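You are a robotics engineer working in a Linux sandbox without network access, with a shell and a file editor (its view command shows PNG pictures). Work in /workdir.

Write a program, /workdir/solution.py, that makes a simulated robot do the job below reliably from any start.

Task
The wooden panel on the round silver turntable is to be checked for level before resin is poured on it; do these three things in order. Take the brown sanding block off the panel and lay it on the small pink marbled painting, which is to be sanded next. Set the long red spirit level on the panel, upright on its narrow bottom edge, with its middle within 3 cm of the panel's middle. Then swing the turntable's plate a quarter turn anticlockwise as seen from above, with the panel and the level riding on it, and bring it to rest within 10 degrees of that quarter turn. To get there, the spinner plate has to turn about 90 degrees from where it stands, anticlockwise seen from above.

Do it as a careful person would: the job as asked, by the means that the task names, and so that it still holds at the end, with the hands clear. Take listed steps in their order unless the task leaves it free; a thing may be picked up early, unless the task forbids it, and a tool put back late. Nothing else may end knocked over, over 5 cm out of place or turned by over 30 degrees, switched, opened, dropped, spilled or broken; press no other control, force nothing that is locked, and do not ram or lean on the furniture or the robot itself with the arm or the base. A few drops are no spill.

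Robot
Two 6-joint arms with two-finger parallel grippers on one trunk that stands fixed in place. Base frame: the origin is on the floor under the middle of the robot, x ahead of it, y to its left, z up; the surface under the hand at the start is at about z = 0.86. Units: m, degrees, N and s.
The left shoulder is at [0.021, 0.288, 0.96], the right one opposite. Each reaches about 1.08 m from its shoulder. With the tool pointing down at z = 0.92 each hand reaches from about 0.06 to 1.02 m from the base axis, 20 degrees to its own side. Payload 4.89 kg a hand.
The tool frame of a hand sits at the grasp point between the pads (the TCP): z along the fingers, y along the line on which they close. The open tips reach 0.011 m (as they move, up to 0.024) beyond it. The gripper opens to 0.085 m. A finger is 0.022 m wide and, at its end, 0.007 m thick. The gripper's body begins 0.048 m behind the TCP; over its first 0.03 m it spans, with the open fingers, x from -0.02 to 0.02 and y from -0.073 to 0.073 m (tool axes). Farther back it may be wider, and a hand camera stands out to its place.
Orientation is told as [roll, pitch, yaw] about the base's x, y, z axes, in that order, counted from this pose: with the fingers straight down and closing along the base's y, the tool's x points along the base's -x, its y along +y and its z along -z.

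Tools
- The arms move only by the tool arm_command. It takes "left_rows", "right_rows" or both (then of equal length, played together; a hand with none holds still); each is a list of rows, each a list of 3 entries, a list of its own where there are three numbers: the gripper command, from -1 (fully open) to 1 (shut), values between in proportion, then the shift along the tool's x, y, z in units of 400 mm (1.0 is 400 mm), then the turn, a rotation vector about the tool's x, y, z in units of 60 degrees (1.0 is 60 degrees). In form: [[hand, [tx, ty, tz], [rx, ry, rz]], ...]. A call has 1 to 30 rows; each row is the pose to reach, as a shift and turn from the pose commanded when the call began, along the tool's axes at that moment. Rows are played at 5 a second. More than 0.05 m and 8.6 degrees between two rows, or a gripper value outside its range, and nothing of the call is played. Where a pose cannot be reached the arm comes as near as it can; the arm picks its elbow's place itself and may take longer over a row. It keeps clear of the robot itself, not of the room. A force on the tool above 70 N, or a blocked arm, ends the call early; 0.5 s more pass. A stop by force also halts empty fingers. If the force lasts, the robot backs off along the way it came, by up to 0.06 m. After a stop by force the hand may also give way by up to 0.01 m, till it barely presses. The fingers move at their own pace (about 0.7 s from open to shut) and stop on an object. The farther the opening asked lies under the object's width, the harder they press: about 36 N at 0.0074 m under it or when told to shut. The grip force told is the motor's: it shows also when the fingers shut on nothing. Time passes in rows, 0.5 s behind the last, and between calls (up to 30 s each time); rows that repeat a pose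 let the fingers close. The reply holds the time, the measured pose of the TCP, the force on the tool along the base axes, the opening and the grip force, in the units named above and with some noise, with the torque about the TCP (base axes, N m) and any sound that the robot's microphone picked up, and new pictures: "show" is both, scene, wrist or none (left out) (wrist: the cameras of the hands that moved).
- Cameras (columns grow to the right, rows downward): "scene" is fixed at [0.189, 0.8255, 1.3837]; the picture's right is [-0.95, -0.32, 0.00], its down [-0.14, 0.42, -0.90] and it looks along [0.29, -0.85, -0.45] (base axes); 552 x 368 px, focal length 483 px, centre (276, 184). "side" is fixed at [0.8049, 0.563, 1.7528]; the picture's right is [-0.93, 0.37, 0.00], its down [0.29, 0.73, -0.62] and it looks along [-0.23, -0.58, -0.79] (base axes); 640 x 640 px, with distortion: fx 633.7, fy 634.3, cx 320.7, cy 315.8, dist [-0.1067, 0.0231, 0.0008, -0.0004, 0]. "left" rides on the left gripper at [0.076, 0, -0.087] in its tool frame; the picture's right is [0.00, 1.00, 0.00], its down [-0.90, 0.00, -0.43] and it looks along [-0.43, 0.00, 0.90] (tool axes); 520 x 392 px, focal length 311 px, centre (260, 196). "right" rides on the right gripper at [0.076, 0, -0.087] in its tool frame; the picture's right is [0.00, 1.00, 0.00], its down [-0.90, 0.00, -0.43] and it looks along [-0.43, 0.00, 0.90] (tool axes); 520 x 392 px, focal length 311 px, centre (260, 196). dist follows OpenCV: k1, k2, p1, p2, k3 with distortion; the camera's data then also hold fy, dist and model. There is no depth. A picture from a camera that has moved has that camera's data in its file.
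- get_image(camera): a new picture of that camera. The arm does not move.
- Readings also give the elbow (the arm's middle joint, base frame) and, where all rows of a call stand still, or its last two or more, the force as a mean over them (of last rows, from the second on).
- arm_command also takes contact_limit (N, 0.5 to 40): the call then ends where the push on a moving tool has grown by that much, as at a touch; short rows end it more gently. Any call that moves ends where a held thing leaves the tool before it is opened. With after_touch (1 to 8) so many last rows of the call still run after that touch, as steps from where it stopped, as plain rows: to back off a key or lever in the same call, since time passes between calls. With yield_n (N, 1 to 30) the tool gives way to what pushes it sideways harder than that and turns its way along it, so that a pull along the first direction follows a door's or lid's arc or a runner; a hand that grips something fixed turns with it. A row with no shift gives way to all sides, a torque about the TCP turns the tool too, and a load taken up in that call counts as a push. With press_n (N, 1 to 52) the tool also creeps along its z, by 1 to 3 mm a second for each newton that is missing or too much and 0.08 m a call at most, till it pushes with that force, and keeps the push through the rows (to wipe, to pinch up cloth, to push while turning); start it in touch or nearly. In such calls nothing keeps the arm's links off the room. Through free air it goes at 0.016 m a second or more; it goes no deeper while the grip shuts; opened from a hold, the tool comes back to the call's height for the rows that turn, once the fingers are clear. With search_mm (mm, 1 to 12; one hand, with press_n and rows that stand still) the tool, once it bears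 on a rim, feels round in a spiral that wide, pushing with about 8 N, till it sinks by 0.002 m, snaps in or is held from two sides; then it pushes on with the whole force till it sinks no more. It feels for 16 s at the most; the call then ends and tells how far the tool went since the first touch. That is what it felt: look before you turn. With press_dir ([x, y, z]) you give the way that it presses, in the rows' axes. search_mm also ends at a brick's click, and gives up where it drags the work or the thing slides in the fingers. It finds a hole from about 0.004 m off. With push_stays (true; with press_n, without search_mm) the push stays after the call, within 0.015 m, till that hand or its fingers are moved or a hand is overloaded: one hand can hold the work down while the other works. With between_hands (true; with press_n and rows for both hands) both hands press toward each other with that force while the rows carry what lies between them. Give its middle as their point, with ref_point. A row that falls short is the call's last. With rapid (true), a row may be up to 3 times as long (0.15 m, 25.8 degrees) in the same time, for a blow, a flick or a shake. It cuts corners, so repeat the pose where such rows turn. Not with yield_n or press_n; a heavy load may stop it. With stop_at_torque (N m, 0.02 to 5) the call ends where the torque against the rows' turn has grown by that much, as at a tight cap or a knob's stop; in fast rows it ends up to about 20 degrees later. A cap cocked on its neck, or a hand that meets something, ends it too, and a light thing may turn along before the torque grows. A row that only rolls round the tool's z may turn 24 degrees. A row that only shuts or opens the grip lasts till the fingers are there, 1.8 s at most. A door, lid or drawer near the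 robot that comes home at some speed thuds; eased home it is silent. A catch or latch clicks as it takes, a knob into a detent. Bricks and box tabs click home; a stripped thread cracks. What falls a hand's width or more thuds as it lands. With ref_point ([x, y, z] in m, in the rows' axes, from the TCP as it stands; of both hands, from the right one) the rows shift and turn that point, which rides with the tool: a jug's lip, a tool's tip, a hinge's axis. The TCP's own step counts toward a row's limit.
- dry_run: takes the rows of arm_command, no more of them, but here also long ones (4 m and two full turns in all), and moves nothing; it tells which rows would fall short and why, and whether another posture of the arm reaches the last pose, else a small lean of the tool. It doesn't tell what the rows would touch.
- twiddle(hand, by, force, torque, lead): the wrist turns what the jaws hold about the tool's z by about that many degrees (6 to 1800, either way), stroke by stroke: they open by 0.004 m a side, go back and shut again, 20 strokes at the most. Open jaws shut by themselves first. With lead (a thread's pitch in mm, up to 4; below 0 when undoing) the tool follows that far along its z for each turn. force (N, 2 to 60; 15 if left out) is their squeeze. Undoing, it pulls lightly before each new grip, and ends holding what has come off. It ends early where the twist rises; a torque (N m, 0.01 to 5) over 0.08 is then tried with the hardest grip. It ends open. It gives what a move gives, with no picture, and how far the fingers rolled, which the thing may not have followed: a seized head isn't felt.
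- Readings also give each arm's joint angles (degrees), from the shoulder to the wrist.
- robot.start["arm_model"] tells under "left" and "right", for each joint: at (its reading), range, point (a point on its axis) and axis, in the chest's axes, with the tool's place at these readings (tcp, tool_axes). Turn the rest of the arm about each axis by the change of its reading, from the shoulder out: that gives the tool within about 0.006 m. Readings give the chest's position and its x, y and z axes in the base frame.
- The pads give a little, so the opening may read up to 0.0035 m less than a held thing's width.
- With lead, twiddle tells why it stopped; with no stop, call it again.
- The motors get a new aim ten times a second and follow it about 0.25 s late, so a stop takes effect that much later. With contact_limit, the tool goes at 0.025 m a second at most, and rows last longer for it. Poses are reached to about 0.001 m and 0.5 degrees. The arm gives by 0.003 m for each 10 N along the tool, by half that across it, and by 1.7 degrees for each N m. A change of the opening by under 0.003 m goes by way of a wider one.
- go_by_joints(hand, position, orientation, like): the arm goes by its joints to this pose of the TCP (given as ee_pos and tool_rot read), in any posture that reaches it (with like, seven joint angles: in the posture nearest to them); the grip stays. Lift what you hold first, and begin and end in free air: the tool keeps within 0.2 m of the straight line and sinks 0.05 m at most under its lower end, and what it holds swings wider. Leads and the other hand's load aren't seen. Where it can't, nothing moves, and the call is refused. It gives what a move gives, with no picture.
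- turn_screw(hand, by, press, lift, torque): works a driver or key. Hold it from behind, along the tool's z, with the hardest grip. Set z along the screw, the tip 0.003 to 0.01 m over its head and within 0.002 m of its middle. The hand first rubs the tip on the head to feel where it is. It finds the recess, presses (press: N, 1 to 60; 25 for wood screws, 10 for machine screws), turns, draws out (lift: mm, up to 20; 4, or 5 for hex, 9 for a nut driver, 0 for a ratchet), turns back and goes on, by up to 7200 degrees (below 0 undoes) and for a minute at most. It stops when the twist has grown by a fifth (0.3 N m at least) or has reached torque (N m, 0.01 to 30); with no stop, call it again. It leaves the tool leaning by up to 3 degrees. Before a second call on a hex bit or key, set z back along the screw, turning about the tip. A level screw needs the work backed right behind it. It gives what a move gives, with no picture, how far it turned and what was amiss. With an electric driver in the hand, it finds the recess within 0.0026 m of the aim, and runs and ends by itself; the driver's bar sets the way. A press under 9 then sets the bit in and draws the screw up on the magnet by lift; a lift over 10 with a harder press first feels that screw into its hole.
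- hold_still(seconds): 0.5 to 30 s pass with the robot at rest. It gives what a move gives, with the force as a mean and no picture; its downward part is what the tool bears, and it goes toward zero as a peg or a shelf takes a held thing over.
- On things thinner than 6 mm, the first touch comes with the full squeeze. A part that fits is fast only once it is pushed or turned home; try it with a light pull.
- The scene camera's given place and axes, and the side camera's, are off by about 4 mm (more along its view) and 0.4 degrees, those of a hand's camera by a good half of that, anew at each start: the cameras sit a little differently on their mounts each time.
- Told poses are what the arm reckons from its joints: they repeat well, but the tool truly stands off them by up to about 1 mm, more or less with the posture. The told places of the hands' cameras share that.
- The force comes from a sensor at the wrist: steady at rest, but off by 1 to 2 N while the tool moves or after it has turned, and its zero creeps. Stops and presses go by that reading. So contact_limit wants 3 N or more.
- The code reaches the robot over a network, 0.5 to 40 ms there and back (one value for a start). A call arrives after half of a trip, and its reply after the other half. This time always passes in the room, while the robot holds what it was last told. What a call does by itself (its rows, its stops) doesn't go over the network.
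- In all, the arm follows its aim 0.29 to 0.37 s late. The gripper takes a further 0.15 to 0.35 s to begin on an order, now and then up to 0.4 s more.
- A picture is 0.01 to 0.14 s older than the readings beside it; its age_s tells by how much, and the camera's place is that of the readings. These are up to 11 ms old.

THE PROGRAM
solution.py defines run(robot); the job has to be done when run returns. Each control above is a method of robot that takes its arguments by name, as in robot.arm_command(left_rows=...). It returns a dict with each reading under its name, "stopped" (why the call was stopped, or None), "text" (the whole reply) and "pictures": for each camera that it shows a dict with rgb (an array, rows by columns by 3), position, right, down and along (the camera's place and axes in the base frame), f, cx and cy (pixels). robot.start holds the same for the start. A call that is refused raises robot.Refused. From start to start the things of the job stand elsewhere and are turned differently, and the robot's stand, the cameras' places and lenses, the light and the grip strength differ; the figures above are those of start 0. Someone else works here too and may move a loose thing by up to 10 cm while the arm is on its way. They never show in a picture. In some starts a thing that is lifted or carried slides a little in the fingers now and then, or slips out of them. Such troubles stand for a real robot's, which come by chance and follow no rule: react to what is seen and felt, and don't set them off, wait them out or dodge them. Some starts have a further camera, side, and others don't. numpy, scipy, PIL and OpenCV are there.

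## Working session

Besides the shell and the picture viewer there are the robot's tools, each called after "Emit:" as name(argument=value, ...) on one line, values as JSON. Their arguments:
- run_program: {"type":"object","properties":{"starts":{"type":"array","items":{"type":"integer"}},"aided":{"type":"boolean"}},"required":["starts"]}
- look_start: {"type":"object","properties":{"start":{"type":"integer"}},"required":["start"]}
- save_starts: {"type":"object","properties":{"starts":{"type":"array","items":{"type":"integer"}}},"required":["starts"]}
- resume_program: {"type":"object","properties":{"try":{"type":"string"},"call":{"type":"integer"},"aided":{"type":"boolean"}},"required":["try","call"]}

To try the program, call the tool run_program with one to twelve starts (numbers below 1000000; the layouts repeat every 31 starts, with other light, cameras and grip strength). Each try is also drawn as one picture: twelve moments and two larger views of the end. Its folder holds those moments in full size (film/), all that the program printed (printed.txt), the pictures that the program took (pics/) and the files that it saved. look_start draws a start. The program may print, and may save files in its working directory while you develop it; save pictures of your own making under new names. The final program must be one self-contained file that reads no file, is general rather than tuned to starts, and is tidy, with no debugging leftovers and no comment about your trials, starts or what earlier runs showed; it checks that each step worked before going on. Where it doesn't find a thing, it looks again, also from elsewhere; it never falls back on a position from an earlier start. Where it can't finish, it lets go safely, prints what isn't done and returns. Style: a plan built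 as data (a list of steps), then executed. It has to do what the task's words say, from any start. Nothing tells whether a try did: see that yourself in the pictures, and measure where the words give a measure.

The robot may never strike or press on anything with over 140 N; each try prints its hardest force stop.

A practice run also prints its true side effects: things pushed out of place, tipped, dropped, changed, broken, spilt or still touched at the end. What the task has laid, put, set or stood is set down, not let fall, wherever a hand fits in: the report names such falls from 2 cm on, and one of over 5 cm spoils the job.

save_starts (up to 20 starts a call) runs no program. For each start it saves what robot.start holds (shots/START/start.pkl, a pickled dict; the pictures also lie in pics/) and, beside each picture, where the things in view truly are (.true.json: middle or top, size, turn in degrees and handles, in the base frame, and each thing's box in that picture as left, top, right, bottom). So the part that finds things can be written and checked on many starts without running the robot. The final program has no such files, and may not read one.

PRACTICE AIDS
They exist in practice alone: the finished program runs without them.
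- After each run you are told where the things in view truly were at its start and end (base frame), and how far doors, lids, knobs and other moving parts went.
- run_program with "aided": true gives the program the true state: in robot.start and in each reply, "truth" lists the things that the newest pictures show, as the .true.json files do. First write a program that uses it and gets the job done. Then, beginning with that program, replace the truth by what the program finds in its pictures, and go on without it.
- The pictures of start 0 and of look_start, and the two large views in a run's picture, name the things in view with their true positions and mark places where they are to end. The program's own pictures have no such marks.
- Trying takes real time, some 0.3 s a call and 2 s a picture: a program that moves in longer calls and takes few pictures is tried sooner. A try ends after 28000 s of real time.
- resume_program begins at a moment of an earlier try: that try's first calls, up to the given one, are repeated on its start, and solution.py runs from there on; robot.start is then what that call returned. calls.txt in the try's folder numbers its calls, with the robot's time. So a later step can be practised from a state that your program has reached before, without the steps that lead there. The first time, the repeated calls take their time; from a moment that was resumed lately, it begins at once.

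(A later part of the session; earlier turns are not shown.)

```bash
cd /workdir && ls && ls runs && wc -l src/*.py dev/*.py && cat src/a_see.py
```

```text
dev
pics
runs
shots
solution.py
src
start0
002_start0
003_start1
003_start10
003_start11
003_start12
003_start2
003_start3
003_start4
003_start5
003_start6
003_start7
003_start8
003_start9
005_start1
005_start3
  364 src/a_see.py
  180 src/b_move.py
  459 src/c_job.py
   24 dev/cstat.py
   10 dev/ed.py
   24 dev/ev.py
   94 dev/exp1.py
   56 dev/hooks.py
   33 dev/lab.py
   13 dev/mont.py
   23 dev/rect.py
    7 dev/show.py
   15 dev/summ.py
   40 dev/t1.py
   10 dev/t2.py
 1352 total
"""Lay the sanding block on the painting, stand the level on the panel, swing the plate a quarter turn.

Things are found by fitting the outlines of their shapes to pictures of the hand cameras.
The right hand does the work; the left one only helps to right a level that has toppled.
The plan is the list PLAN at the end of the file. Units: m, degrees, N, s.
"""
import itertools
from collections import namedtuple
from contextlib import suppress
from dataclasses import dataclass, replace

import cv2
import numpy as np
from scipy.spatial.transform import Rotation

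# ---------------------------------------------------------------- geometry

X, Y, Z = np.eye(3)


def turn(axis, degrees):
    return Rotation.from_rotvec(np.multiply(axis, degrees), degrees=True).as_matrix()


def wrap(angle, period=360.0, middle=0.0):
    """The angle that equals this one up to whole periods and lies nearest to middle."""
    return (angle - middle + period / 2) % period - period / 2 + middle


def bearing(vector):
    return float(np.degrees(np.arctan2(vector[1], vector[0])))


def across(a, b):
    """Horizontal distance between two points."""
    return float(np.hypot(a[0] - b[0], a[1] - b[1]))


class Pose:
    """A place p and axes R (as columns)."""

    def __init__(self, p, R=np.eye(3)):
        self.p = np.array(p, float)
        self.R = np.array(R, float)

    def __matmul__(self, other):
        return Pose(self.p + self.R @ other.p, self.R @ other.R)

    def inverse(self):
        return Pose(-self.R.T @ self.p, self.R.T)

    def apply(self, points):
        return points @ self.R.T + self.p

    def shifted(self, shift):
        return Pose(self.p + shift, self.R)

    def at_height(self, z):
        return Pose([self.p[0], self.p[1], z], self.R)

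    def distance(self, other):
        return float(np.linalg.norm(self.p - other.p))

    def angle(self, other):
        return float(np.degrees(Rotation.from_matrix(self.R.T @ other.R).magnitude()))

    @property
    def yaw(self):
        return bearing(self.R[:, 0])

    @property
    def tilt(self):
        return float(np.degrees(np.arccos(np.clip(self.R[2, 2], -1, 1))))


def box(size, middle=(0, 0, 0)):
    """Points on the long edges of a box."""
    return np.array(list(itertools.product(np.linspace(-0.5, 0.5, 21), (-0.5, 0.5), (-0.5, 0.5)))) * size + middle


def bevelled(size, bevel):
    """Points on a box whose edges are cut off."""
    return np.vstack([box(size - 2 * bevel * (1 - axis)) for axis in (X, Y, Z)])


def disc(size):
    """Points on the two rims of a disc."""
    angles = np.radians(np.arange(0, 360, 5))
    return np.array([[np.cos(a), np.sin(a), z] for a in angles for z in (-1, 1)]) * size / 2


# ---------------------------------------------------------------- the things

BENCH_Z = 0.86
TURNTABLE_HEIGHT = 0.064


@dataclass(eq=False)
class Thing:
    """A rigid thing: x is its length, y its width, z its height."""
    name: str
    look: str                   # what tells it from its surroundings
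    size: tuple
    parts: list                 # the convex shapes that have this look
    rests: tuple                # heights above the bench at which its underside can lie flat
    yaws: range                 # headings at which to search for it
    carried: bool = False
    web: tuple = ((0, 0, 0), (0, 0, 0))      # size and middle of what joins the parts, where they have no outline

    def turned(self, R):
        """The same thing, described in axes turned by right angles."""
        return replace(self, size=np.abs(self.size @ R), parts=[part @ R for part in self.parts],
                       web=(np.abs(self.web[0] @ R), self.web[1] @ R))

    def underside(self, pose):
        """Height of its lowest corner."""
        return float(pose.p[2] - np.abs(pose.R[2]) @ self.size / 2)

    def distances(self, pose, points):
        """How far points lie outside its box; below zero inside."""
        beyond = np.abs(pose.inverse().apply(points)) - np.divide(self.size, 2)
        return np.linalg.norm(np.maximum(beyond, 0), axis=-1) + np.minimum(beyond.max(axis=-1), 0)


PLATE_SIZE = (0.28, 0.28, 0.012)
PANEL_SIZE = (0.2, 0.15, 0.018)
PAINTING_SIZE = (0.2, 0.2, 0.018)
BLOCK_SIZE = (0.11, 0.062, 0.03)
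LEVEL_SIZE = (0.45, 0.022, 0.052)
SURFACES = (0.0, PAINTING_SIZE[2], TURNTABLE_HEIGHT, TURNTABLE_HEIGHT + PANEL_SIZE[2])

PLATE = Thing("plate", "silver", PLATE_SIZE, [disc(PLATE_SIZE)], (TURNTABLE_HEIGHT - PLATE_SIZE[2],), range(1))
PANEL = Thing("panel", "wood", PANEL_SIZE, [box(PANEL_SIZE)], (TURNTABLE_HEIGHT,), range(0, 180, 6))
PAINTING = Thing("painting", "pink", PAINTING_SIZE, [box(PAINTING_SIZE)], (0.0,), range(0, 90, 6))
BLOCK = Thing("sanding block", "cork", BLOCK_SIZE, [bevelled(BLOCK_SIZE, 0.003)],
              SURFACES, range(0, 180, 10), carried=True)
LEVEL = Thing("spirit level", "red", LEVEL_SIZE, [box((0.195, 0.022, 0.052), (x, 0, 0)) for x in (-0.121, 0.121)],
              SURFACES, range(0, 180, 3), carried=True, web=((0.05, 0.03, 0.04), (0, 0, -0.014)))
VIAL = box((0.028, 0.004, 0.004), (0, 0, 0.015))     # in the notch at the middle of the level's top edge

# ---------------------------------------------------------------- seeing

FLAT = (0, 1, 2, 5)             # freedoms of a fit: shifts along x, y, z, then turns about them
SHIFTS = (0, 1, 2)
PINCHED = (0, 1, 2, 4)
FREE = (0, 1, 2, 3, 4, 5)
GOOD_FIT = 0.6                  # share of the visible outline that has to lie on an edge

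Fit = namedtuple("Fit", "pose score")


def tip_reach(opening):
    """How far the finger tips stand beyond the TCP at this opening."""
    return 0.024 - 0.013 * (max(opening, 0.0) / 0.085) ** 2.6


def finger_parts(opening):
    """The fingers as convex shapes in the tool's frame."""
    half, tip = opening / 2, tip_reach(opening)
    sections = [(0.012, half, half + 0.008, tip), (0.014, half, half + 0.022, tip - 0.036),
                (0.02, half - 0.004, half + 0.03, tip - 0.04), (0.02, 0.0, 0.075, -0.055)]
    return [np.array([[x, side * y, z] for wide, inner, outer, z in pair for x in (-wide, wide) for y in (inner, outer)])
            for side in (-1, 1) for pair in zip(sections, sections[1:])]


def ramp(values, low, high):
    return np.clip((values - low) / (high - low), 0, 1)


def chroma(rgb):
    """Redness and blueness against green, free of brightness."""
    logs = np.log(cv2.GaussianBlur(rgb.astype(np.float32), (0, 0), 0.7) + 4)
    return logs[..., 0] - logs[..., 1], logs[..., 2] - logs[..., 1]


def wood_chroma(rgb):
    """The colour of the bench, against which a camera's colour cast is taken out."""
    red, blue = chroma(rgb)
    wood = (blue < -0.12) & (red > 0.08) & (red < 0.45)
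    if wood.mean() < 0.05:
        return 0.24, -0.4
    wood &= blue < np.percentile(blue[wood], 15) + 0.12
    return float(np.median(red[wood])), float(np.median(blue[wood]))


class View:
    """A picture of a hand camera, as maps from 0 to 1 of each look; NaN where the fingers hide the scene."""

    def __init__(self, picture, wood, tool, opening):
        self.origin = np.array(picture["position"])
        self.axes = np.array([picture["right"], picture["down"], picture["along"]])
        self.focal = picture["f"]
        self.centre = np.array([picture["cx"], picture["cy"]]) - 0.5
        self.maps = {name: values.astype(np.float32) for name, values in self.looks(picture["rgb"], wood).items()}
        self.hide(finger_parts(opening), tool)

    @staticmethod
    def looks(rgb, wood):
        red, blue = chroma(rgb)
        red, blue = red - wood[0], blue - wood[1]
        magenta = red + 0.55 * blue
        woody = ramp(blue, 0.2, 0.08)
        scarlet = ramp(red, 0.12, 0.42) * ramp(blue, 0.5, 0.42)
        shade = cv2.GaussianBlur(np.log(rgb.astype(np.float32).mean(axis=2) + 8), (0, 0), 0.6)
        speckle = np.sqrt(np.maximum(cv2.cornerMinEigenVal(shade, 5), 0))
        speckle = cv2.morphologyEx(speckle, cv2.MORPH_CLOSE, np.ones((7, 7), np.uint8))
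        speckle = cv2.erode(speckle, np.ones((5, 5), np.uint8))
        grain = float(np.median(speckle))
        cork = np.maximum(ramp(speckle, grain + 0.008, grain + 0.028), ramp(magenta, 0.04, 0.07))
        return {"wood": woody * (1 - scarlet),
                "silver": (1 - woody) * ramp(np.abs(magenta), 0.11, 0.06),
                "pink": ramp(magenta, 0.04, 0.09) * ramp(blue, 0.15, 0.33) * (1 - scarlet),
                "cork": cork * woody * ramp(np.abs(red), 0.3, 0.2),
                "red": scarlet,
                "green": ramp(magenta, -0.1, -0.25) * ramp(blue, 0.3, 0.2)}

    def hide(self, parts, pose):
        """Mark as unseen what lies behind these convex shapes."""
        mask = np.zeros(self.maps["wood"].shape, np.uint8)
        for part in parts:
            pixels, depth = self.project(pose.apply(part))
            if np.any(depth > 0.02):
                cv2.fillConvexPoly(mask, cv2.convexHull(pixels[depth > 0.02].astype(np.int32)), 1)
        hidden = cv2.dilate(mask, np.ones((9, 9), np.uint8)) > 0
        for values in self.maps.values():
            values[hidden] = np.nan

    def project(self, points):
        """Pixels and depths of points."""
        local = (points - self.origin) @ self.axes.T
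        return self.centre + self.focal * local[..., :2] / np.maximum(local[..., 2:], 0.005), local[..., 2]

    def pixels_per_mm(self, point):
        return 0.001 * self.focal / max(np.linalg.norm(point - self.origin), 0.08)

    def sample(self, look, pixels):
        return cv2.remap(self.maps[look], pixels.astype(np.float32), None, cv2.INTER_LINEAR,
                         borderMode=cv2.BORDER_CONSTANT, borderValue=np.nan)

    def outline(self, points, pose):
        """Spots on the outline of a convex shape, in its own frame, and the outward normals in the picture."""
        pixels, depth = self.project(pose.apply(points))
        points, pixels = points[depth > 0.02], pixels[depth > 0.02]
        if len(points) < 4:
            return np.zeros((0, 3)), np.zeros((0, 2))
        hull = cv2.convexHull(pixels.astype(np.float32), returnPoints=False).ravel()
        hull = np.append(hull, hull[0])
        run = np.append(0, np.cumsum(np.linalg.norm(np.diff(points[hull], axis=0), axis=1)))
        stations = np.arange(0.0015, run[-1], 0.003)
        spots = np.stack([np.interp(stations, run, column) for column in points[hull].T], axis=1)
        sides = np.diff(pixels[hull], axis=0)[np.searchsorted(run, stations) - 1]
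        normals = sides[:, ::-1] * (1, -1) / (np.linalg.norm(sides, axis=1, keepdims=True) + 1e-9)
        return spots, normals

    def edges(self, thing, part, pose, span):
        """For the visible spots of a part's outline: how many pixels farther out its edge is, and how clear."""
        spots, normals = self.outline(part, pose)
        if not len(spots):
            return spots, normals, np.zeros(0), np.zeros(0)
        pixels, _ = self.project(pose.apply(spots))
        ruler = np.arange(-span - 3, span + 4)
        profile = self.sample(thing.look, pixels[:, None] + ruler[None, :, None] * normals[:, None])
        windows = np.lib.stride_tricks.sliding_window_view(profile, 7, axis=1)
        drop = windows @ np.array([0.25, 0.35, 0.4, 0, -0.4, -0.35, -0.25])
        seen = ~np.isnan(drop[:, span]) & np.any(2 * np.abs(spots - thing.web[1]) > thing.web[0], axis=1)
        drop, ruler = np.nan_to_num(drop[seen]), ruler[3:-3]
        best = np.argmax(drop * (1 - 0.3 * np.abs(ruler) / span), axis=1)
        peak = drop[np.arange(len(drop)), best]
        near = np.maximum(drop - 0.6 * peak[:, None], 1e-9) * (np.abs(ruler - ruler[best, None]) <= 2)
        return spots[seen], normals[seen], near @ ruler / near.sum(axis=1), ramp(peak, 0.2, 0.45)


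def spot(thing, views, underside):
    """Rough pose of a thing that lies flat at this height, or None where the views show nothing like it."""
    cell = 0.005
    x, y = np.meshgrid(np.arange(0.15, 1.1, cell), np.arange(-0.8, 0.8, cell))
    plane = np.stack([x, y, np.full_like(x, underside + thing.size[2] * 0.75)], axis=-1)
    points = np.vstack(thing.parts)
    layers = np.array([view.sample(thing.look, view.project(plane)[0]) for view in views]) - 0.5
    chart = (np.nansum(layers, axis=0) / np.maximum((~np.isnan(layers)).sum(axis=0), 1)).astype(np.float32)
    half = int(np.linalg.norm(points, axis=1).max() / cell) + 7
    best = Fit(None, 0.2)
    for yaw in thing.yaws:
        shape = np.zeros((2 * half + 1,) * 2, np.uint8)
        corners = (points @ turn(Z, yaw).T)[:, :2] / cell + half
        cv2.fillConvexPoly(shape, cv2.convexHull(np.round(corners * 16).astype(np.int32)), 1, shift=4)
        inward = cv2.distanceTransform(shape, cv2.DIST_L2, 3)
        outward = cv2.distanceTransform(1 - shape, cv2.DIST_L2, 3)
        inside, outside = (inward > 1) & (inward < 5), (outward > 2) & (outward < 6)
        scores = np.minimum(cv2.filter2D(chart, -1, inside / inside.sum(), borderType=cv2.BORDER_CONSTANT),
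                            cv2.filter2D(-chart, -1, outside / outside.sum(), borderType=cv2.BORDER_CONSTANT)) * 2
        at = np.unravel_index(np.argmax(scores), scores.shape)
        if scores[at] > best.score:
            best = Fit(Pose([x[at], y[at], underside + thing.size[2] / 2], turn(Z, yaw)), scores[at])
    return best.pose


def agreement(thing, pose, views):
    """Share of a thing's visible outline that lies on edges in the views."""
    found = [view.edges(thing, part, pose, 6)[2:] for view in views for part in thing.parts]
    offset, weight = (np.concatenate(column) for column in zip(*found))
    slack = 1.0 + 0.8 * views[0].pixels_per_mm(pose.p)
    return float(np.sum(weight * np.exp(-0.5 * (offset / slack) ** 2)) / max(len(offset), 30))


def vial_seen(pose, views):
    """How green the views are, from 0 to 1, where a level in this pose has its vial."""
    green = np.concatenate([view.sample("green", view.project(pose.apply(VIAL))[0][None])[0] for view in views])
    return float(np.nansum(green) / max(np.sum(~np.isnan(green)), 1))


def vial_side_up(pose, views):
    """Of the two poses with one outline, the one whose z points to the vial's edge; a hidden vial faces away."""
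    rolled = pose @ Pose(np.zeros(3), turn(X, 180))
    away = pose.p - np.mean([view.origin for view in views], axis=0)
    if max(vial_seen(pose, views), vial_seen(rolled, views)) < 0.25:
        return max(pose, rolled, key=lambda either: either.R[:, 2] @ away)
    return max(pose, rolled, key=lambda either: vial_seen(either, views))


def refine(thing, pose, views, freedoms):
    """Move a pose, along and about its own axes, till its outline lies on the edges in the views."""
    units = np.eye(6)[list(freedoms)] * [0.001, 0.001, 0.001, 0.5, 0.5, 0.5]

    def nudged(by):
        return pose @ Pose(by[:3], turn(by[3:], 1))

    for reach_mm in (24, 18, 12, 8, 5, 3, 3):
        span = max(4, round(reach_mm * views[0].pixels_per_mm(pose.p)))
        nudges = [nudged(unit) for unit in units]
        found = []
        for view, part in itertools.product(views, thing.parts):
            spots, normals, offset, weight = view.edges(thing, part, pose, span)
            pixels = view.project(pose.apply(spots))[0]
            slopes = [np.sum((view.project(other.apply(spots))[0] - pixels) * normals, axis=1) for other in nudges]
            found.append((np.transpose(slopes), offset, weight))
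        slopes, offset, weight = (np.concatenate(column) for column in zip(*found))
        step = np.zeros(len(units))
        for scale in (span, span / 2, span / 4):
            weighted = slopes.T * weight / (1 + ((offset - slopes @ step) / scale) ** 2)
            step = np.linalg.solve(weighted @ slopes + 0.05 * np.eye(len(units)), weighted @ offset)
        pose = nudged(np.clip(step, -25, 25) @ units)
    return Fit(pose, agreement(thing, pose, views))


def best_of(fits):
    return max(fits, key=lambda fit: fit.score, default=Fit(None, 0.0))


def measure(thing, views, bench):
    """The pose that best explains views from several places: flat on a surface, or else tumbled."""
    guesses = [guess for rest in thing.rests if views and (guess := spot(thing, views, bench + rest))]
    flat = best_of(refine(thing, guess, views, FLAT) for guess in guesses)
    if not thing.carried or not guesses:
        return flat
    starts = [flat.pose]
    if flat.score < 0.8:
        tumbles = [turn(Y, pitch) @ turn(X, roll) for roll in (0, 90) for pitch in (0, 12, -12)]
        if thing is BLOCK:
            tumbles += [turn(Y, pitch) for pitch in (40, -40, 90)]
        starts += [guess @ Pose(np.zeros(3), tumble) for guess in guesses for tumble in tumbles]
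    tumbled = best_of(refine(thing, start, views, FREE) for start in starts)
    fit = tumbled if tumbled.score > flat.score + 0.06 and tumbled.pose.tilt > 1.5 else flat
    return Fit(vial_side_up(fit.pose, views), fit.score) if thing is LEVEL else fit
```

```bash
cd /workdir && cat src/b_move.py
```

```text
# ---------------------------------------------------------------- moving

DOWN = np.diag([-1.0, 1.0, -1.0])
WIDE_OPEN = 0.085
ROWS_PER_SECOND = 5
MOST_ROWS = 29


class Trouble(Exception):
    """Something did not go as it should; the step can be tried again."""


def pointing(yaw, lean=0.0):
    """Tool axes: the fingers point down and by lean toward the heading yaw; the camera is behind them."""
    return turn(Z, yaw) @ turn(Y, -lean) @ DOWN


def between(start, end, shares):
    """Tool poses on the straight way from start to end; the wrist never winds through its back."""
    angles = [Rotation.from_matrix(pose.R @ DOWN).as_euler("xyz") for pose in (start, end)]
    return [Pose(start.p + share * (end.p - start.p),
                 Rotation.from_euler("xyz", angles[0] + share * (angles[1] - angles[0])).as_matrix() @ DOWN)
            for share in shares]


def eased(count):
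    """Shares of a way that begins and ends gently."""
    shares = np.arange(1, count + 1) / count
    return shares * shares * (3 - 2 * shares)


class Hand:
    """One arm with its gripper and its camera."""

    def __init__(self, robot, side):
        self.robot = robot
        self.side = side
        self.readings = robot.start
        self.asked_opening = WIDE_OPEN
        self.wood = wood_chroma(robot.start["pictures"][side]["rgb"])
        self.shoulder = np.add(robot.start["chest position"], robot.start["arm_model"][side]["point"][0])

    @property
    def pose(self):
        turned = Rotation.from_euler("xyz", self.readings[self.side + "_tool_rot"], degrees=True)
        return Pose(self.readings[self.side + "_ee_pos"], turned.as_matrix() @ DOWN)

    @property
    def opening(self):
        return self.readings[self.side + "_width"]

    def look(self):
        picture = self.robot.get_image(camera=self.side)["pictures"][self.side]
        return View(picture, self.wood, self.pose, self.opening)

    def rows(self, poses):
        grip = float(np.clip(1 - 2 * self.asked_opening / WIDE_OPEN, -1, 1))
        steps = [self.pose.inverse() @ pose for pose in poses]
        return {self.side + "_rows": [[grip, (step.p / 0.4).tolist(),
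                                       (Rotation.from_matrix(step.R).as_rotvec(degrees=True) / 60).tolist()]
                                      for step in steps]}

    def can_reach(self, *poses):
        way = between(self.pose, poses[0], (0.5,)) + list(poses)
        return "would fall short" not in self.robot.dry_run(**self.rows(way))["text"]

    def play(self, poses, **options):
        """Play one call; tells why it stopped early, or None."""
        self.readings = self.robot.arm_command(**self.rows(poses), **options)
        return self.readings["stopped"]

    def fingers(self, opening):
        self.asked_opening = min(opening, WIDE_OPEN)
        self.play([self.pose] * 2)

    def move(self, goal, speed=0.16, spin=28.0):
        """Go straight to a pose through free air."""
        start = self.pose
        halfway = between(start, goal, (0.5,))[0]
        seconds = max(start.distance(goal) / speed, 2 * start.angle(halfway) / spin, 0.6)
        count = int(np.ceil(seconds * ROWS_PER_SECOND)) + 1
        if count > MOST_ROWS:
            self.move(halfway, speed, spin)
            self.move(goal, speed, spin)
            return
        stopped = self.play(between(start, goal, eased(count)) + [goal])
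        if stopped or self.pose.distance(goal) > 0.012 or self.pose.angle(goal) > 4:
            raise Trouble(stopped or f"the {self.side} hand fell short")

    def feel(self, goal, limit, speed=0.025):
        """Go straight to a pose, but stop at a touch; tells whether there was one."""
        count = min(int(self.pose.distance(goal) / speed * ROWS_PER_SECOND) + 2, MOST_ROWS)
        return bool(self.play(between(self.pose, goal, np.arange(1, count + 1) / count), contact_limit=limit))

    def rise(self, height):
        """Go up to a height; at full stretch, also toward the shoulder."""
        if self.pose.p[2] > height - 0.02:
            return
        inward = turn(Z, bearing(self.shoulder - self.pose.p)) @ X
        if self.can_reach(self.pose.at_height(height)):
            self.move(self.pose.at_height(height))
        else:
            self.move(self.pose.at_height(height).shifted(0.6 * (height - self.pose.p[2]) * inward))

    def travel(self, goal, height):
        """Go to a pose by a way that keeps above a height."""
        self.rise(height)
        if goal.p[2] < height - 0.02:
            above = goal.at_height(height)
            if not self.can_reach(above):
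                above = above.shifted(0.6 * (height - goal.p[2]) * turn(Z, bearing(self.shoulder - goal.p)) @ X)
            self.move(above)
        self.move(goal)


class Load:
    """A thing in a hand's fingers, watched by that hand's camera."""

    def __init__(self, hand, thing, pose):
        self.hand = hand
        self.thing = thing
        self.origin = pose
        self.check_grip()
        self.first_seat = self.seat = hand.pose.inverse() @ pose
        self.camera_error = hand.pose.R.T @ (refine(thing, pose, [hand.look()], SHIFTS).pose.p - pose.p)

    @property
    def pose(self):
        return self.hand.pose @ self.seat

    @property
    def held(self):
        return abs(self.hand.opening - self.thing.size[1]) < 0.005

    @property
    def slide(self):
        return self.seat.distance(self.first_seat)

    def check_grip(self):
        if not self.held:
            raise Trouble(f"the {self.thing.name} is not in the fingers")

    def tool_for(self, pose):
        return pose @ self.seat.inverse()

    def watch(self):
        """See how the thing sits in the fingers now. Gives the view of what lies around it."""
        self.check_grip()
        view, tool = self.hand.look(), self.hand.pose
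        expected = tool @ self.seat.shifted(self.camera_error)
        fit = best_of(refine(self.thing, expected.shifted(-sag * Z), [view], SHIFTS) for sag in (0, 0.012, 0.024))
        pitched = refine(self.thing, fit.pose, [view], PINCHED)
        if pitched.pose.angle(fit.pose) > 4 and pitched.score > fit.score:
            fit = pitched
        if fit.score > 0.45 and fit.pose.distance(expected) < 0.05:
            self.seat = (tool.inverse() @ fit.pose).shifted(-self.camera_error)
        view.hide([box(self.thing.size)], tool @ self.seat.shifted(self.camera_error))
        return view

    def carry(self, pose):
        self.hand.move(self.tool_for(pose), speed=0.1, spin=24.0)
        return self.watch()

    def lower(self, pose):
        """Lower the thing toward a pose till something bears it; tells whether that was at the pose's height."""
        surface = self.thing.underside(pose)
        for _ in range(5):
            near = self.pose.p[2] - pose.p[2] < 0.02
            aim = pose.shifted(-0.012 * Z if near else 0.012 * Z)
            touched = self.hand.feel(self.tool_for(aim), limit=5, speed=0.01 if near else 0.025)
            self.watch()
            if touched and self.thing.underside(self.pose) < surface + 0.007:
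                return self.pose.p[2] > pose.p[2] - 0.012
        return False

    def release(self):
        self.hand.fingers(self.thing.size[1] + 0.018)
        self.hand.move(self.hand.pose @ Pose(-(self.thing.size[2] + 0.025) * Z), speed=0.08)
```

```bash
cd /workdir && cat src/c_job.py
```

```text
# ---------------------------------------------------------------- the job

TRAVEL_HEIGHT = 0.21            # of an empty hand above the bench
CARRY_GAP = 0.03                # between a carried thing and the panel's top
FREE_SWEEP = 0.24               # the room is known to be free this far behind the pivot
GAZE = np.array([-0.035, 0.0, 0.276])        # the point in the tool's frame that its camera sees best
SEARCH_SPOTS = [(0.6, -0.2), (0.6, 0.15), (0.45, 0.35), (0.4, 0.0), (0.55, -0.5), (0.75, 0.3), (0.78, -0.1)]
REST_POSES = {"left": Pose((0.36, 0.52, 1.35), DOWN), "right": Pose((0.45, -0.35, 1.2), DOWN)}
QUARTER_TURN = 90.0
FINGER_RADIUS = 0.113           # where the finger tips bear on the plate

Grasp = namedtuple("Grasp", "thing pose tool opening")       # tool: the TCP's pose in the thing's frame


def grasp_on(thing, pose, lean=0.0, shift=0.0, gap=0.006, spare=0.026):
    """A grip from above across a thing's width, with the finger tips ending by gap over its underside."""
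    sine, cosine = np.sin(np.radians(lean)), np.cos(np.radians(lean))
    height = gap + tip_reach(thing.size[1]) * cosine + 0.011 * abs(sine) - thing.size[2] / 2
    return Grasp(thing, pose, Pose((shift, 0, height), pointing(0, lean)), min(thing.size[1] + spare, WIDE_OPEN))


def hand_spheres(opening):
    """Middles and radii of spheres that stand for the hand, in the tool's frame; the first eight are the pads."""
    half, tip = opening / 2, tip_reach(opening)
    spheres = [(x, side * (half + radius), z, radius) for side in (-1, 1) for x in (-0.006, 0.006)
               for z, radius in ((tip - 0.004, 0.004), (tip - 0.026, 0.008))]
    spheres += [(0, side * (half + 0.012), tip - 0.06, 0.02) for side in (-1, 1)]
    spheres += [(0, 0, -0.085, 0.037), (0.08, 0, -0.095, 0.028), (0, 0, -0.17, 0.06)]
    return np.array(spheres)[:, :3], np.array(spheres)[:, 3]


def as_it_lies(thing, pose):
    """The quarter rolls (0 to 2) by which a thing is off its underside, and its possible frames with z upward."""
    flips = [np.eye(3), turn(Z, 180)] + ([turn(X, 180), turn(Y, 180)] if thing is BLOCK else [])
    frames = [(rolls, pose @ Pose(np.zeros(3), flip @ turn(X, 90 * rolls))) for rolls in range(3) for flip in flips]
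    if abs(pose.R[2, 0]) > 0.85:
        return 0, [frame for rolls, frame in frames if rolls == 0]
    highest = max(frame.R[2, 2] for _, frame in frames)
    frames = [(rolls, frame) for rolls, frame in frames if frame.R[2, 2] > highest - 1e-6]
    return frames[0][0], [frame for rolls, frame in frames if rolls == frames[0][0]]


class Job:
    """What the robot knows of the bench, and the actions and checks that the plan is made of."""

    def __init__(self, robot):
        self.right = Hand(robot, "right")
        self.left = Hand(robot, "left")
        self.bench = BENCH_Z
        self.seen = {}              # where each thing was last seen
        self.views = []
        self.loads = []
        self.homes = {}             # where the things stood at first

    def top_of(self, thing):
        return self.bench + thing.rests[0] + thing.size[2]

    def travel(self, hand, pose):
        hand.travel(pose, self.bench + TRAVEL_HEIGHT)

    # ------------------------------------------------------------ finding things

    def view_from_above(self, point, yaw, leans):
        """Look at a point from several sides, all tipped toward the shoulder as far as the reach demands."""
        self.right.asked_opening = WIDE_OPEN
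        hinge = turn(Z, bearing(point - self.right.shoulder)) @ -Y
        for tip in range(0, 49, 8):
            poses = [Pose(point, turn(hinge, tip) @ pointing(yaw, lean)) @ Pose(-GAZE) for lean in leans]
            poses = [pose.at_height(max(pose.p[2], self.bench + TRAVEL_HEIGHT)) for pose in poses]
            if all(self.room_behind(pose) > 0 for pose in poses) and self.right.can_reach(*poses):
                break
        else:
            return []
        self.views = []
        for pose in sorted(poses, key=self.right.pose.angle):
            self.travel(self.right, pose)
            self.views.append(self.right.look())
        return self.views

    def inspect(self, thing, guess):
        """Look closely at where a thing seems to be; its pose, or None."""
        for leans in ((-10, 14), (-18, 2, 22), (-14, 6, 26)):
            yaw = bearing(guess.p - self.right.shoulder)
            if thing.carried:
                yaw = wrap(guess.yaw + (90 if thing is LEVEL else 0), 180, 40)
            views = self.view_from_above(guess.p, yaw, leans)
            fit = measure(thing, views, self.bench)
            if fit.score < 0.3:
                return None
            well_seen = across(fit.pose.p, guess.p) < 0.06 and (fit.pose.tilt < 1 or len(views) > 2)
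            if fit.score > GOOD_FIT and well_seen:
                return fit.pose
            guess = fit.pose
        return None

    def guesses(self, thing):
        """Places where a thing may be: where it was last seen, then what a look over the bench turns up."""
        spots = SEARCH_SPOTS
        if thing in self.seen:
            yield self.seen[thing]
            spots = sorted(spots, key=lambda place: across(place, self.seen[thing].p))
        for place in spots:
            point = np.append(place, self.bench)
            fit = measure(thing, self.view_from_above(point, bearing(point - self.right.shoulder), (0,)), self.bench)
            if fit.score > 0.3:
                yield fit.pose

    def note(self, thing, pose):
        """Remember a pose; a thing that lies flat just about on a surface lies on it exactly."""
        for rest in thing.rests:
            height = self.bench + rest + thing.size[2] / 2
            if pose.tilt < 1 and abs(pose.p[2] - height) < 0.009:
                pose = pose.at_height(height)
        self.seen[thing] = pose
        return pose

    def find(self, thing):
        for guess in self.guesses(thing):
            if pose := self.inspect(thing, guess):
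                return self.note(thing, pose)
        raise Trouble(f"the {thing.name} is nowhere to be seen")

    def find_too(self, thing):
        """Find a thing in the views just taken, or else by new ones."""
        fit = measure(thing, self.views, self.bench)
        return self.note(thing, fit.pose) if fit.score > GOOD_FIT else self.find(thing)

    def confirm(self, thing, pose, view, within):
        """The pose of a thing as one more view shows it, where it has stayed in place."""
        fit = refine(thing, pose, [view], FLAT)
        change = pose.inverse() @ fit.pose
        slid_along = thing.name == LEVEL.name and thing.size[2] > thing.size[1] and thing.web[1][2] < 0 \
            and vial_seen(fit.pose, [view]) < 0.4
        if fit.score < 0.45 or np.hypot(*change.p[:2]) > within or abs(change.yaw) > 6 or slid_along:
            raise Trouble(f"the {thing.name} is no longer where it was seen")
        return pose @ Pose(change.p * (1, 1, 0), change.R)

    # ------------------------------------------------------------ picking up and setting down

    def room_behind(self, tool):
        """How far the hand in this pose keeps from the back of the bench."""
        if PLATE not in self.homes:
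            return np.inf
        middles, radii = hand_spheres(WIDE_OPEN)
        return self.homes[PLATE].p[0] + FREE_SWEEP - np.max(tool.apply(middles)[:, 0] + radii)

    def crowding(self, grasp):
        """By how much the open hand would come too near to known things, or to anything that isn't bare bench."""
        tool = grasp.pose @ grasp.tool
        middles, radii = hand_spheres(grasp.opening)
        points = tool.apply(middles)
        beyond_rim = np.linalg.norm((points - self.seen[PLATE].p)[:, :2], axis=1) - PLATE_SIZE[0] / 2
        gaps = [points[:, 2] - self.bench, np.maximum(beyond_rim, points[:, 2] - self.top_of(PLATE))]
        gaps += [thing.distances(pose, points) for thing, pose in self.seen.items() if thing is not PLATE]
        lack = np.maximum(0.004 - (np.min(gaps, axis=0) - radii), 0).max() + max(-self.room_behind(tool), 0)
        pads = tool.apply(middles[:8] + np.sign(middles[:8]) * radii[:8, None] * (1, 1, 0))
        looks = {look: np.array([view.sample(look, view.project(pads)[0][None])[0] for view in self.views])
                 for look in ("wood", "pink", "red")}
        bare = np.nan_to_num(looks["wood"] + looks["pink"]).max(axis=0)
        foreign = np.nan_to_num(1 - sum(looks.values())).max(axis=0)
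        return lack + 0.003 * np.sum((foreign > 0.6) & (bare < 0.4))

    def choose_grasp(self, thing, frames, lean, shifts):
        """The best grip within reach: roomy, as upright as may be, with about this lean and the first shift."""
        options = []
        for frame, extra_lean, shift, gap, spare in itertools.product(
                frames, (0, -lean, 15, -15 - lean, -35 - lean, -55 - lean), shifts, (0.006, 0.013, 0.022), (0.026, 0.014)):
            grasp = grasp_on(thing, frame, lean + extra_lean, shift, gap, spare)
            tilt = Pose(frame.p, frame.R @ grasp.tool.R @ DOWN).tilt
            if gap < thing.size[2] - 0.012 and tilt < 50:
                cost = (4000 * self.crowding(grasp) + 0.2 * abs(extra_lean) + 400 * abs(shift - shifts[0]) + 800 * gap
                        - 300 * spare + 0.5 * max(tilt - 25, 0) + 0.05 * abs(wrap(frame.yaw - 45)))
                options.append((cost, grasp))
        for _, grasp in sorted(options, key=lambda option: option[0])[:60]:
            if self.right.can_reach(self.hover_for(grasp), grasp.pose @ grasp.tool):
                return grasp
        raise Trouble(f"the {thing.name} is out of reach")

    @staticmethod
    def hover_for(grasp):
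        return grasp.pose @ grasp.tool @ Pose(-(grasp.pose.p[2] - grasp.thing.underside(grasp.pose) + 0.05) * Z)

    def grip(self, hand, grasp):
        """From the hover pose, go down round a thing, looking whether it is still there, and shut the fingers."""
        pose = self.confirm(grasp.thing, grasp.pose, hand.look(), 0.015)
        hand.move(self.hover_for(grasp._replace(pose=pose)))
        tool = pose @ grasp.tool
        if hand.feel(tool, limit=7):
            if hand.pose.distance(tool) > 0.008:
                raise Trouble(f"the fingers met something on their way round the {grasp.thing.name}")
            hand.move(hand.pose @ Pose(-0.005 * Z))
        self.confirm(grasp.thing, pose, hand.look(), 0.008)
        hand.fingers(0.0)
        self.loads.append(Load(hand, grasp.thing, pose))
        return self.loads[-1]

    def carry_height(self, thing):
        return self.top_of(PANEL) + CARRY_GAP + thing.size[2] / 2

    def pick_up(self, grasp):
        """Grip a thing with the right hand and lift it, level, to where it clears the panel."""
        self.right.asked_opening = grasp.opening
        self.travel(self.right, self.hover_for(grasp))
        load = self.grip(self.right, grasp)
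        points = load.pose.apply(box(load.thing.size)) - self.seen[PLATE].p
        low = points[points[:, 2] < 0] * (1, 1, 0)
        if len(low):
            nearest = min(low, key=np.linalg.norm)
            under_rim = PLATE_SIZE[0] / 2 + 0.008 - np.linalg.norm(nearest)
            if under_rim > 0:
                self.right.feel(self.right.pose.shifted(under_rim * nearest / np.linalg.norm(nearest) + 0.02 * Z), limit=15)
        height = max(self.carry_height(load.thing), load.pose.p[2] + 0.015)
        load.carry(Pose(load.pose.at_height(height).p, turn(Z, bearing(load.pose.R[:, 1]) - 90)))
        if load.slide > 0.012:
            raise Trouble(f"the {load.thing.name} has slid in the fingers")
        return load

    def set_down(self, load, pose):
        if not load.lower(pose):
            raise Trouble(f"the {load.thing.name} did not come to rest where it should")
        self.release(load)

    def release(self, load):
        self.loads.remove(load)
        self.seen[LEVEL if load.thing.name == LEVEL.name else BLOCK] = load.pose
        load.release()

    def roll_over(self, thing, rolls, frames):
        """Roll a toppled thing a quarter toward upright: the left hand takes it over and sets it where it first stood."""
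        hold_apart = 0.03
        first = self.pick_up(self.choose_grasp(thing.turned(turn(X, 90 * rolls)), frames, 0, (-hold_apart,)))
        meeting = np.array([self.seen[PLATE].p[0] - 0.08, 0.05, self.carry_height(LEVEL) + 0.01])
        first.carry(Pose(meeting, first.pose.R))
        first.carry(Pose(meeting))
        first.carry(Pose(meeting, turn(X, 45)))
        grasp = grasp_on(thing.turned(turn(X, 90 * (rolls - 1))), first.pose @ Pose(np.zeros(3), turn(X, -90)),
                         shift=hold_apart)
        self.left.asked_opening = grasp.opening
        self.left.move(self.hover_for(grasp) @ Pose(-0.1 * Z))
        self.left.move(self.hover_for(grasp))
        first.watch()
        grasp = grasp._replace(pose=first.pose @ Pose(np.zeros(3), turn(X, -90)))
        self.left.move(self.hover_for(grasp))
        if self.left.feel(grasp.pose @ grasp.tool, limit=7) or self.left.pose.distance(grasp.pose @ grasp.tool) > 0.015:
            raise Trouble(f"the left hand did not get round the {thing.name}")
        self.left.fingers(0.0)
        second = Load(self.left, grasp.thing, grasp.pose)
        self.loads.append(second)
        home = self.homes[thing]
        second.origin = Pose(home.at_height(thing.underside(home) + grasp.thing.size[2] / 2).p,
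                             turn(Z, wrap(home.yaw, 180, -30)))
        self.release(first)
        self.travel(self.right, REST_POSES["right"])
        second.carry(Pose(meeting))
        second.carry(Pose(meeting, second.origin.R))
        second.carry(second.origin.at_height(meeting[2]))
        self.set_down(second, second.origin)
        self.travel(self.left, REST_POSES["left"])

    def take(self, thing, lean):
        """Find a thing, right it if it has toppled, and pick it up."""
        rolls, frames = as_it_lies(thing, self.find(thing))
        self.homes.setdefault(thing, self.seen[thing])
        for _ in range(rolls):
            self.roll_over(thing, rolls, frames)
            rolls, frames = as_it_lies(thing, self.find(thing))
            if not rolls:
                break
        if rolls:
            raise Trouble(f"the {thing.name} still lies on its side")
        return self.pick_up(self.choose_grasp(thing, frames, lean, (0, 0.018, -0.018, 0.035, -0.035)))

    def let_go(self):
        """Set back what is still held, open the fingers and draw the hands away."""
        while self.loads:
            load = self.loads[-1]
            load.hand.play([load.hand.pose])
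            with suppress(Trouble):
                load.watch()
                if across(load.pose.p, load.origin.p) > 0.01:
                    load.carry(load.pose.at_height(self.carry_height(load.thing)))
                    load.carry(load.origin.at_height(max(self.carry_height(load.thing), load.origin.p[2] + CARRY_GAP)))
            with suppress(Trouble):
                load.check_grip()
                load.lower(load.pose.at_height(load.origin.p[2]))
            with suppress(Trouble):
                self.release(load)
        for hand in (self.left, self.right):
            if hand.pose.p[2] < self.bench + TRAVEL_HEIGHT - 0.02:
                if hand.asked_opening == 0 and hand.opening > 0.003:
                    hand.fingers(hand.opening + 0.02)
                hand.move(hand.pose @ Pose(-0.06 * Z), speed=0.08)
        if self.left.pose.distance(REST_POSES["left"]) > 0.02:
            self.travel(self.left, REST_POSES["left"])
        self.right.rise(self.bench + TRAVEL_HEIGHT)

    # ------------------------------------------------------------ the steps

    def survey(self):
        """Clear the left hand away and see how the turntable stands before anything is touched."""
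        views = [self.left.look(), self.right.look()]
        for thing in (PLATE, PAINTING, LEVEL):
            if guess := spot(thing, views, self.bench + thing.rests[0]):
                self.seen[thing] = guess
        self.travel(self.left, REST_POSES["left"])
        plate = self.find(PLATE)
        self.bench += plate.p[2] + PLATE_SIZE[2] / 2 - self.top_of(PLATE)
        self.homes = {PLATE: plate, PANEL: self.find_too(PANEL)}
        if guess := spot(BLOCK, self.views, self.top_of(PANEL)):
            self.seen[BLOCK] = guess

    def panel_is_on_plate(self):
        return across(self.seen[PANEL].p, self.seen[PLATE].p) < PLATE_SIZE[0] / 2

    def place_on_painting(self, load):
        """A pose for the held block, as near to the painting's middle as the arm reaches."""
        middle = self.seen[PAINTING].at_height(self.top_of(PAINTING) + BLOCK_SIZE[2] / 2).p
        outward = bearing(middle - self.right.shoulder)
        for short, swing in itertools.product((0, 0.015, 0.03, 0.06), (0, 45, -45, 90, -135)):
            pose = Pose(middle - short * turn(Z, outward) @ X, turn(Z, outward + swing))
            above = pose.at_height(self.carry_height(BLOCK))
            if self.room_behind(load.tool_for(pose)) > 0 and self.right.can_reach(load.tool_for(above), load.tool_for(pose)):
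                return pose
        raise Trouble("the painting is out of reach")

    def lay_block(self):
        reach = across(self.find(PAINTING).p, self.right.shoulder)
        load = self.take(BLOCK, lean=float(np.clip(150 * (reach - 0.8), 5, 22)))
        for _ in range(3):
            goal = self.place_on_painting(load)
            view = load.carry(goal.at_height(self.carry_height(BLOCK)))
            fit = refine(PAINTING, self.seen[PAINTING], [view], FLAT)
            if fit.score > 0.45 and across(fit.pose.p, self.seen[PAINTING].p) < 0.02:
                self.set_down(load, goal)
                return
            fit = measure(PAINTING, [view], self.bench)
            if fit.score < GOOD_FIT:
                break
            self.note(PAINTING, fit.pose)
        raise Trouble("the painting is no longer where it was seen")

    def block_is_laid(self):
        block = self.find(BLOCK)
        painting = self.find_too(PAINTING)
        corners = (painting.inverse() @ block).apply(box(BLOCK_SIZE))
        return abs(block.R[2, 2]) > 0.98 and np.abs(corners[:, :2]).max() < PAINTING_SIZE[0] / 2

    def stand_level(self):
        """Carry the level lengthwise to over the panel, turn it to lie along the panel and set it down."""
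        panel = self.find(PANEL)
        load = self.take(LEVEL, lean=0.0)
        middle = panel.at_height(self.carry_height(LEVEL)).p
        if across(load.pose.p, middle) > 0.1:
            tail = max(load.pose.apply(np.outer((-0.5, 0.5), LEVEL_SIZE[0] * X)), key=lambda end: across(end, middle))
            heading = bearing(middle - tail)
            load.carry(Pose(tail + LEVEL_SIZE[0] / 2 * turn(Z, heading) @ X,
                            turn(Z, wrap(heading, 180, load.pose.yaw))).at_height(middle[2]))
            load.carry(Pose(middle, turn(Z, load.pose.yaw)))
        above = Pose(middle, turn(Z, wrap(panel.yaw, 180, np.clip(load.pose.yaw, -10, 60))))
        self.confirm(PANEL, panel, load.carry(above), 0.03)
        self.set_down(load, above.shifted(-CARRY_GAP * Z))

    def level_is_set(self, within=0.015):
        level = self.find(LEVEL)
        panel = self.find_too(PANEL)
        return (level.tilt < 8 and across(level.p, panel.p) < within
                and abs(level.p[2] - LEVEL_SIZE[2] / 2 - self.top_of(PANEL)) < 0.015)

    def turn_left_to_go(self):
        """By how much the plate has still to turn, as the panel on it shows."""
        return QUARTER_TURN - wrap(self.seen[PANEL].yaw - self.homes[PANEL].yaw, 180, QUARTER_TURN / 2)

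    def swing_plate(self):
        """Press the shut finger tips on a bare spot of the plate and lead it round its pivot."""
        pivot = self.find(PLATE).at_height(self.top_of(PLATE)).p
        self.find_too(PANEL)
        self.find_too(LEVEL)
        swing = self.turn_left_to_go()

        def merit(angle):
            point = pivot + FINGER_RADIUS * turn(Z, angle) @ X
            room = min(PANEL.distances(self.seen[PANEL], point), LEVEL.distances(self.seen[LEVEL], point) - 0.04)
            return room - 0.004 * np.cos(np.radians(angle + swing / 2))

        start = max(range(0, 360, 5), key=merit)
        yaw = wrap(start + 90, 180, 30 - swing / 2)
        touch = Pose(pivot + FINGER_RADIUS * turn(Z, start) @ X + tip_reach(0) * Z, pointing(yaw))
        self.right.fingers(0.0)
        self.travel(self.right, touch.shifted(0.09 * Z))
        self.confirm(PANEL, self.seen[PANEL], self.right.look(), 0.015)
        if not self.right.feel(touch.shifted(0.008 * Z), limit=6):
            self.right.feel(touch.shifted(-0.012 * Z), limit=4, speed=0.01)
        pressed = self.right.pose
        if abs(pressed.p[2] - touch.p[2]) > 0.01:
            raise Trouble("the fingers did not come down on the plate")
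        shares = list(eased(min(int(abs(swing) / 4) + 4, MOST_ROWS - 2))) + [1.0] * 3
        arc = [Pose(pivot, turn(Z, share * swing)) @ pressed.shifted(-pivot) for share in shares]
        stopped = self.right.play(arc, press_n=7)
        self.right.move(self.right.pose.shifted(0.02 * Z), speed=0.02)
        self.seen[LEVEL] = Pose(pivot, turn(Z, swing)) @ self.seen[LEVEL].shifted(-pivot)
        self.right.rise(self.bench + TRAVEL_HEIGHT)
        if stopped:
            raise Trouble(stopped)

    def plate_is_turned(self):
        self.find(PANEL)
        return abs(self.turn_left_to_go()) < 4

    def clear_hands(self):
        self.travel(self.right, REST_POSES["right"])

    def hands_are_clear(self):
        return all(hand.pose.p[2] > self.bench + TRAVEL_HEIGHT for hand in (self.left, self.right))


# ---------------------------------------------------------------- the plan

Step = namedtuple("Step", "text action check tries keeps")       # keeps: earlier steps that this one must leave done

SURVEY = Step("find the turntable and the panel", Job.survey, Job.panel_is_on_plate, 2, [])
LAY_BLOCK = Step("lay the sanding block on the painting", Job.lay_block, Job.block_is_laid, 8, [])
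STAND_LEVEL = Step("stand the spirit level on the panel", Job.stand_level, Job.level_is_set, 8, [LAY_BLOCK])
SWING_PLATE = Step("swing the plate a quarter turn anticlockwise", Job.swing_plate, Job.plate_is_turned, 4, [STAND_LEVEL])
CLEAR_HANDS = Step("take the hands clear", Job.clear_hands, Job.hands_are_clear, 2, [])
PLAN = [SURVEY, LAY_BLOCK, STAND_LEVEL, SWING_PLATE, CLEAR_HANDS]


def achieve(job, step, failures):
    """Do a step till its check holds and the steps that it keeps hold too; tells whether they do."""
    for _ in range(step.tries):
        try:
            step.action(job)
            done = step.check(job)
        except failures as trouble:
            print(f"While trying to {step.text}: {trouble}.")
            done = False
            with suppress(*failures):
                job.let_go()
        for earlier in step.keeps:
            holds = False
            with suppress(*failures):
                holds = earlier.check(job)
            if not holds and not achieve(job, earlier, failures):
                print(f"Not done: {earlier.text}.")
                return False
        if done:
            return True
    return False


def run(robot):
    job = Job(robot)
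    for index, step in enumerate(PLAN):
        if not achieve(job, step, (Trouble, robot.Refused)):
            print("Not done: " + "; ".join(left.text for left in PLAN[index:]) + ".")
            return
    print("All steps are done and checked.")
```

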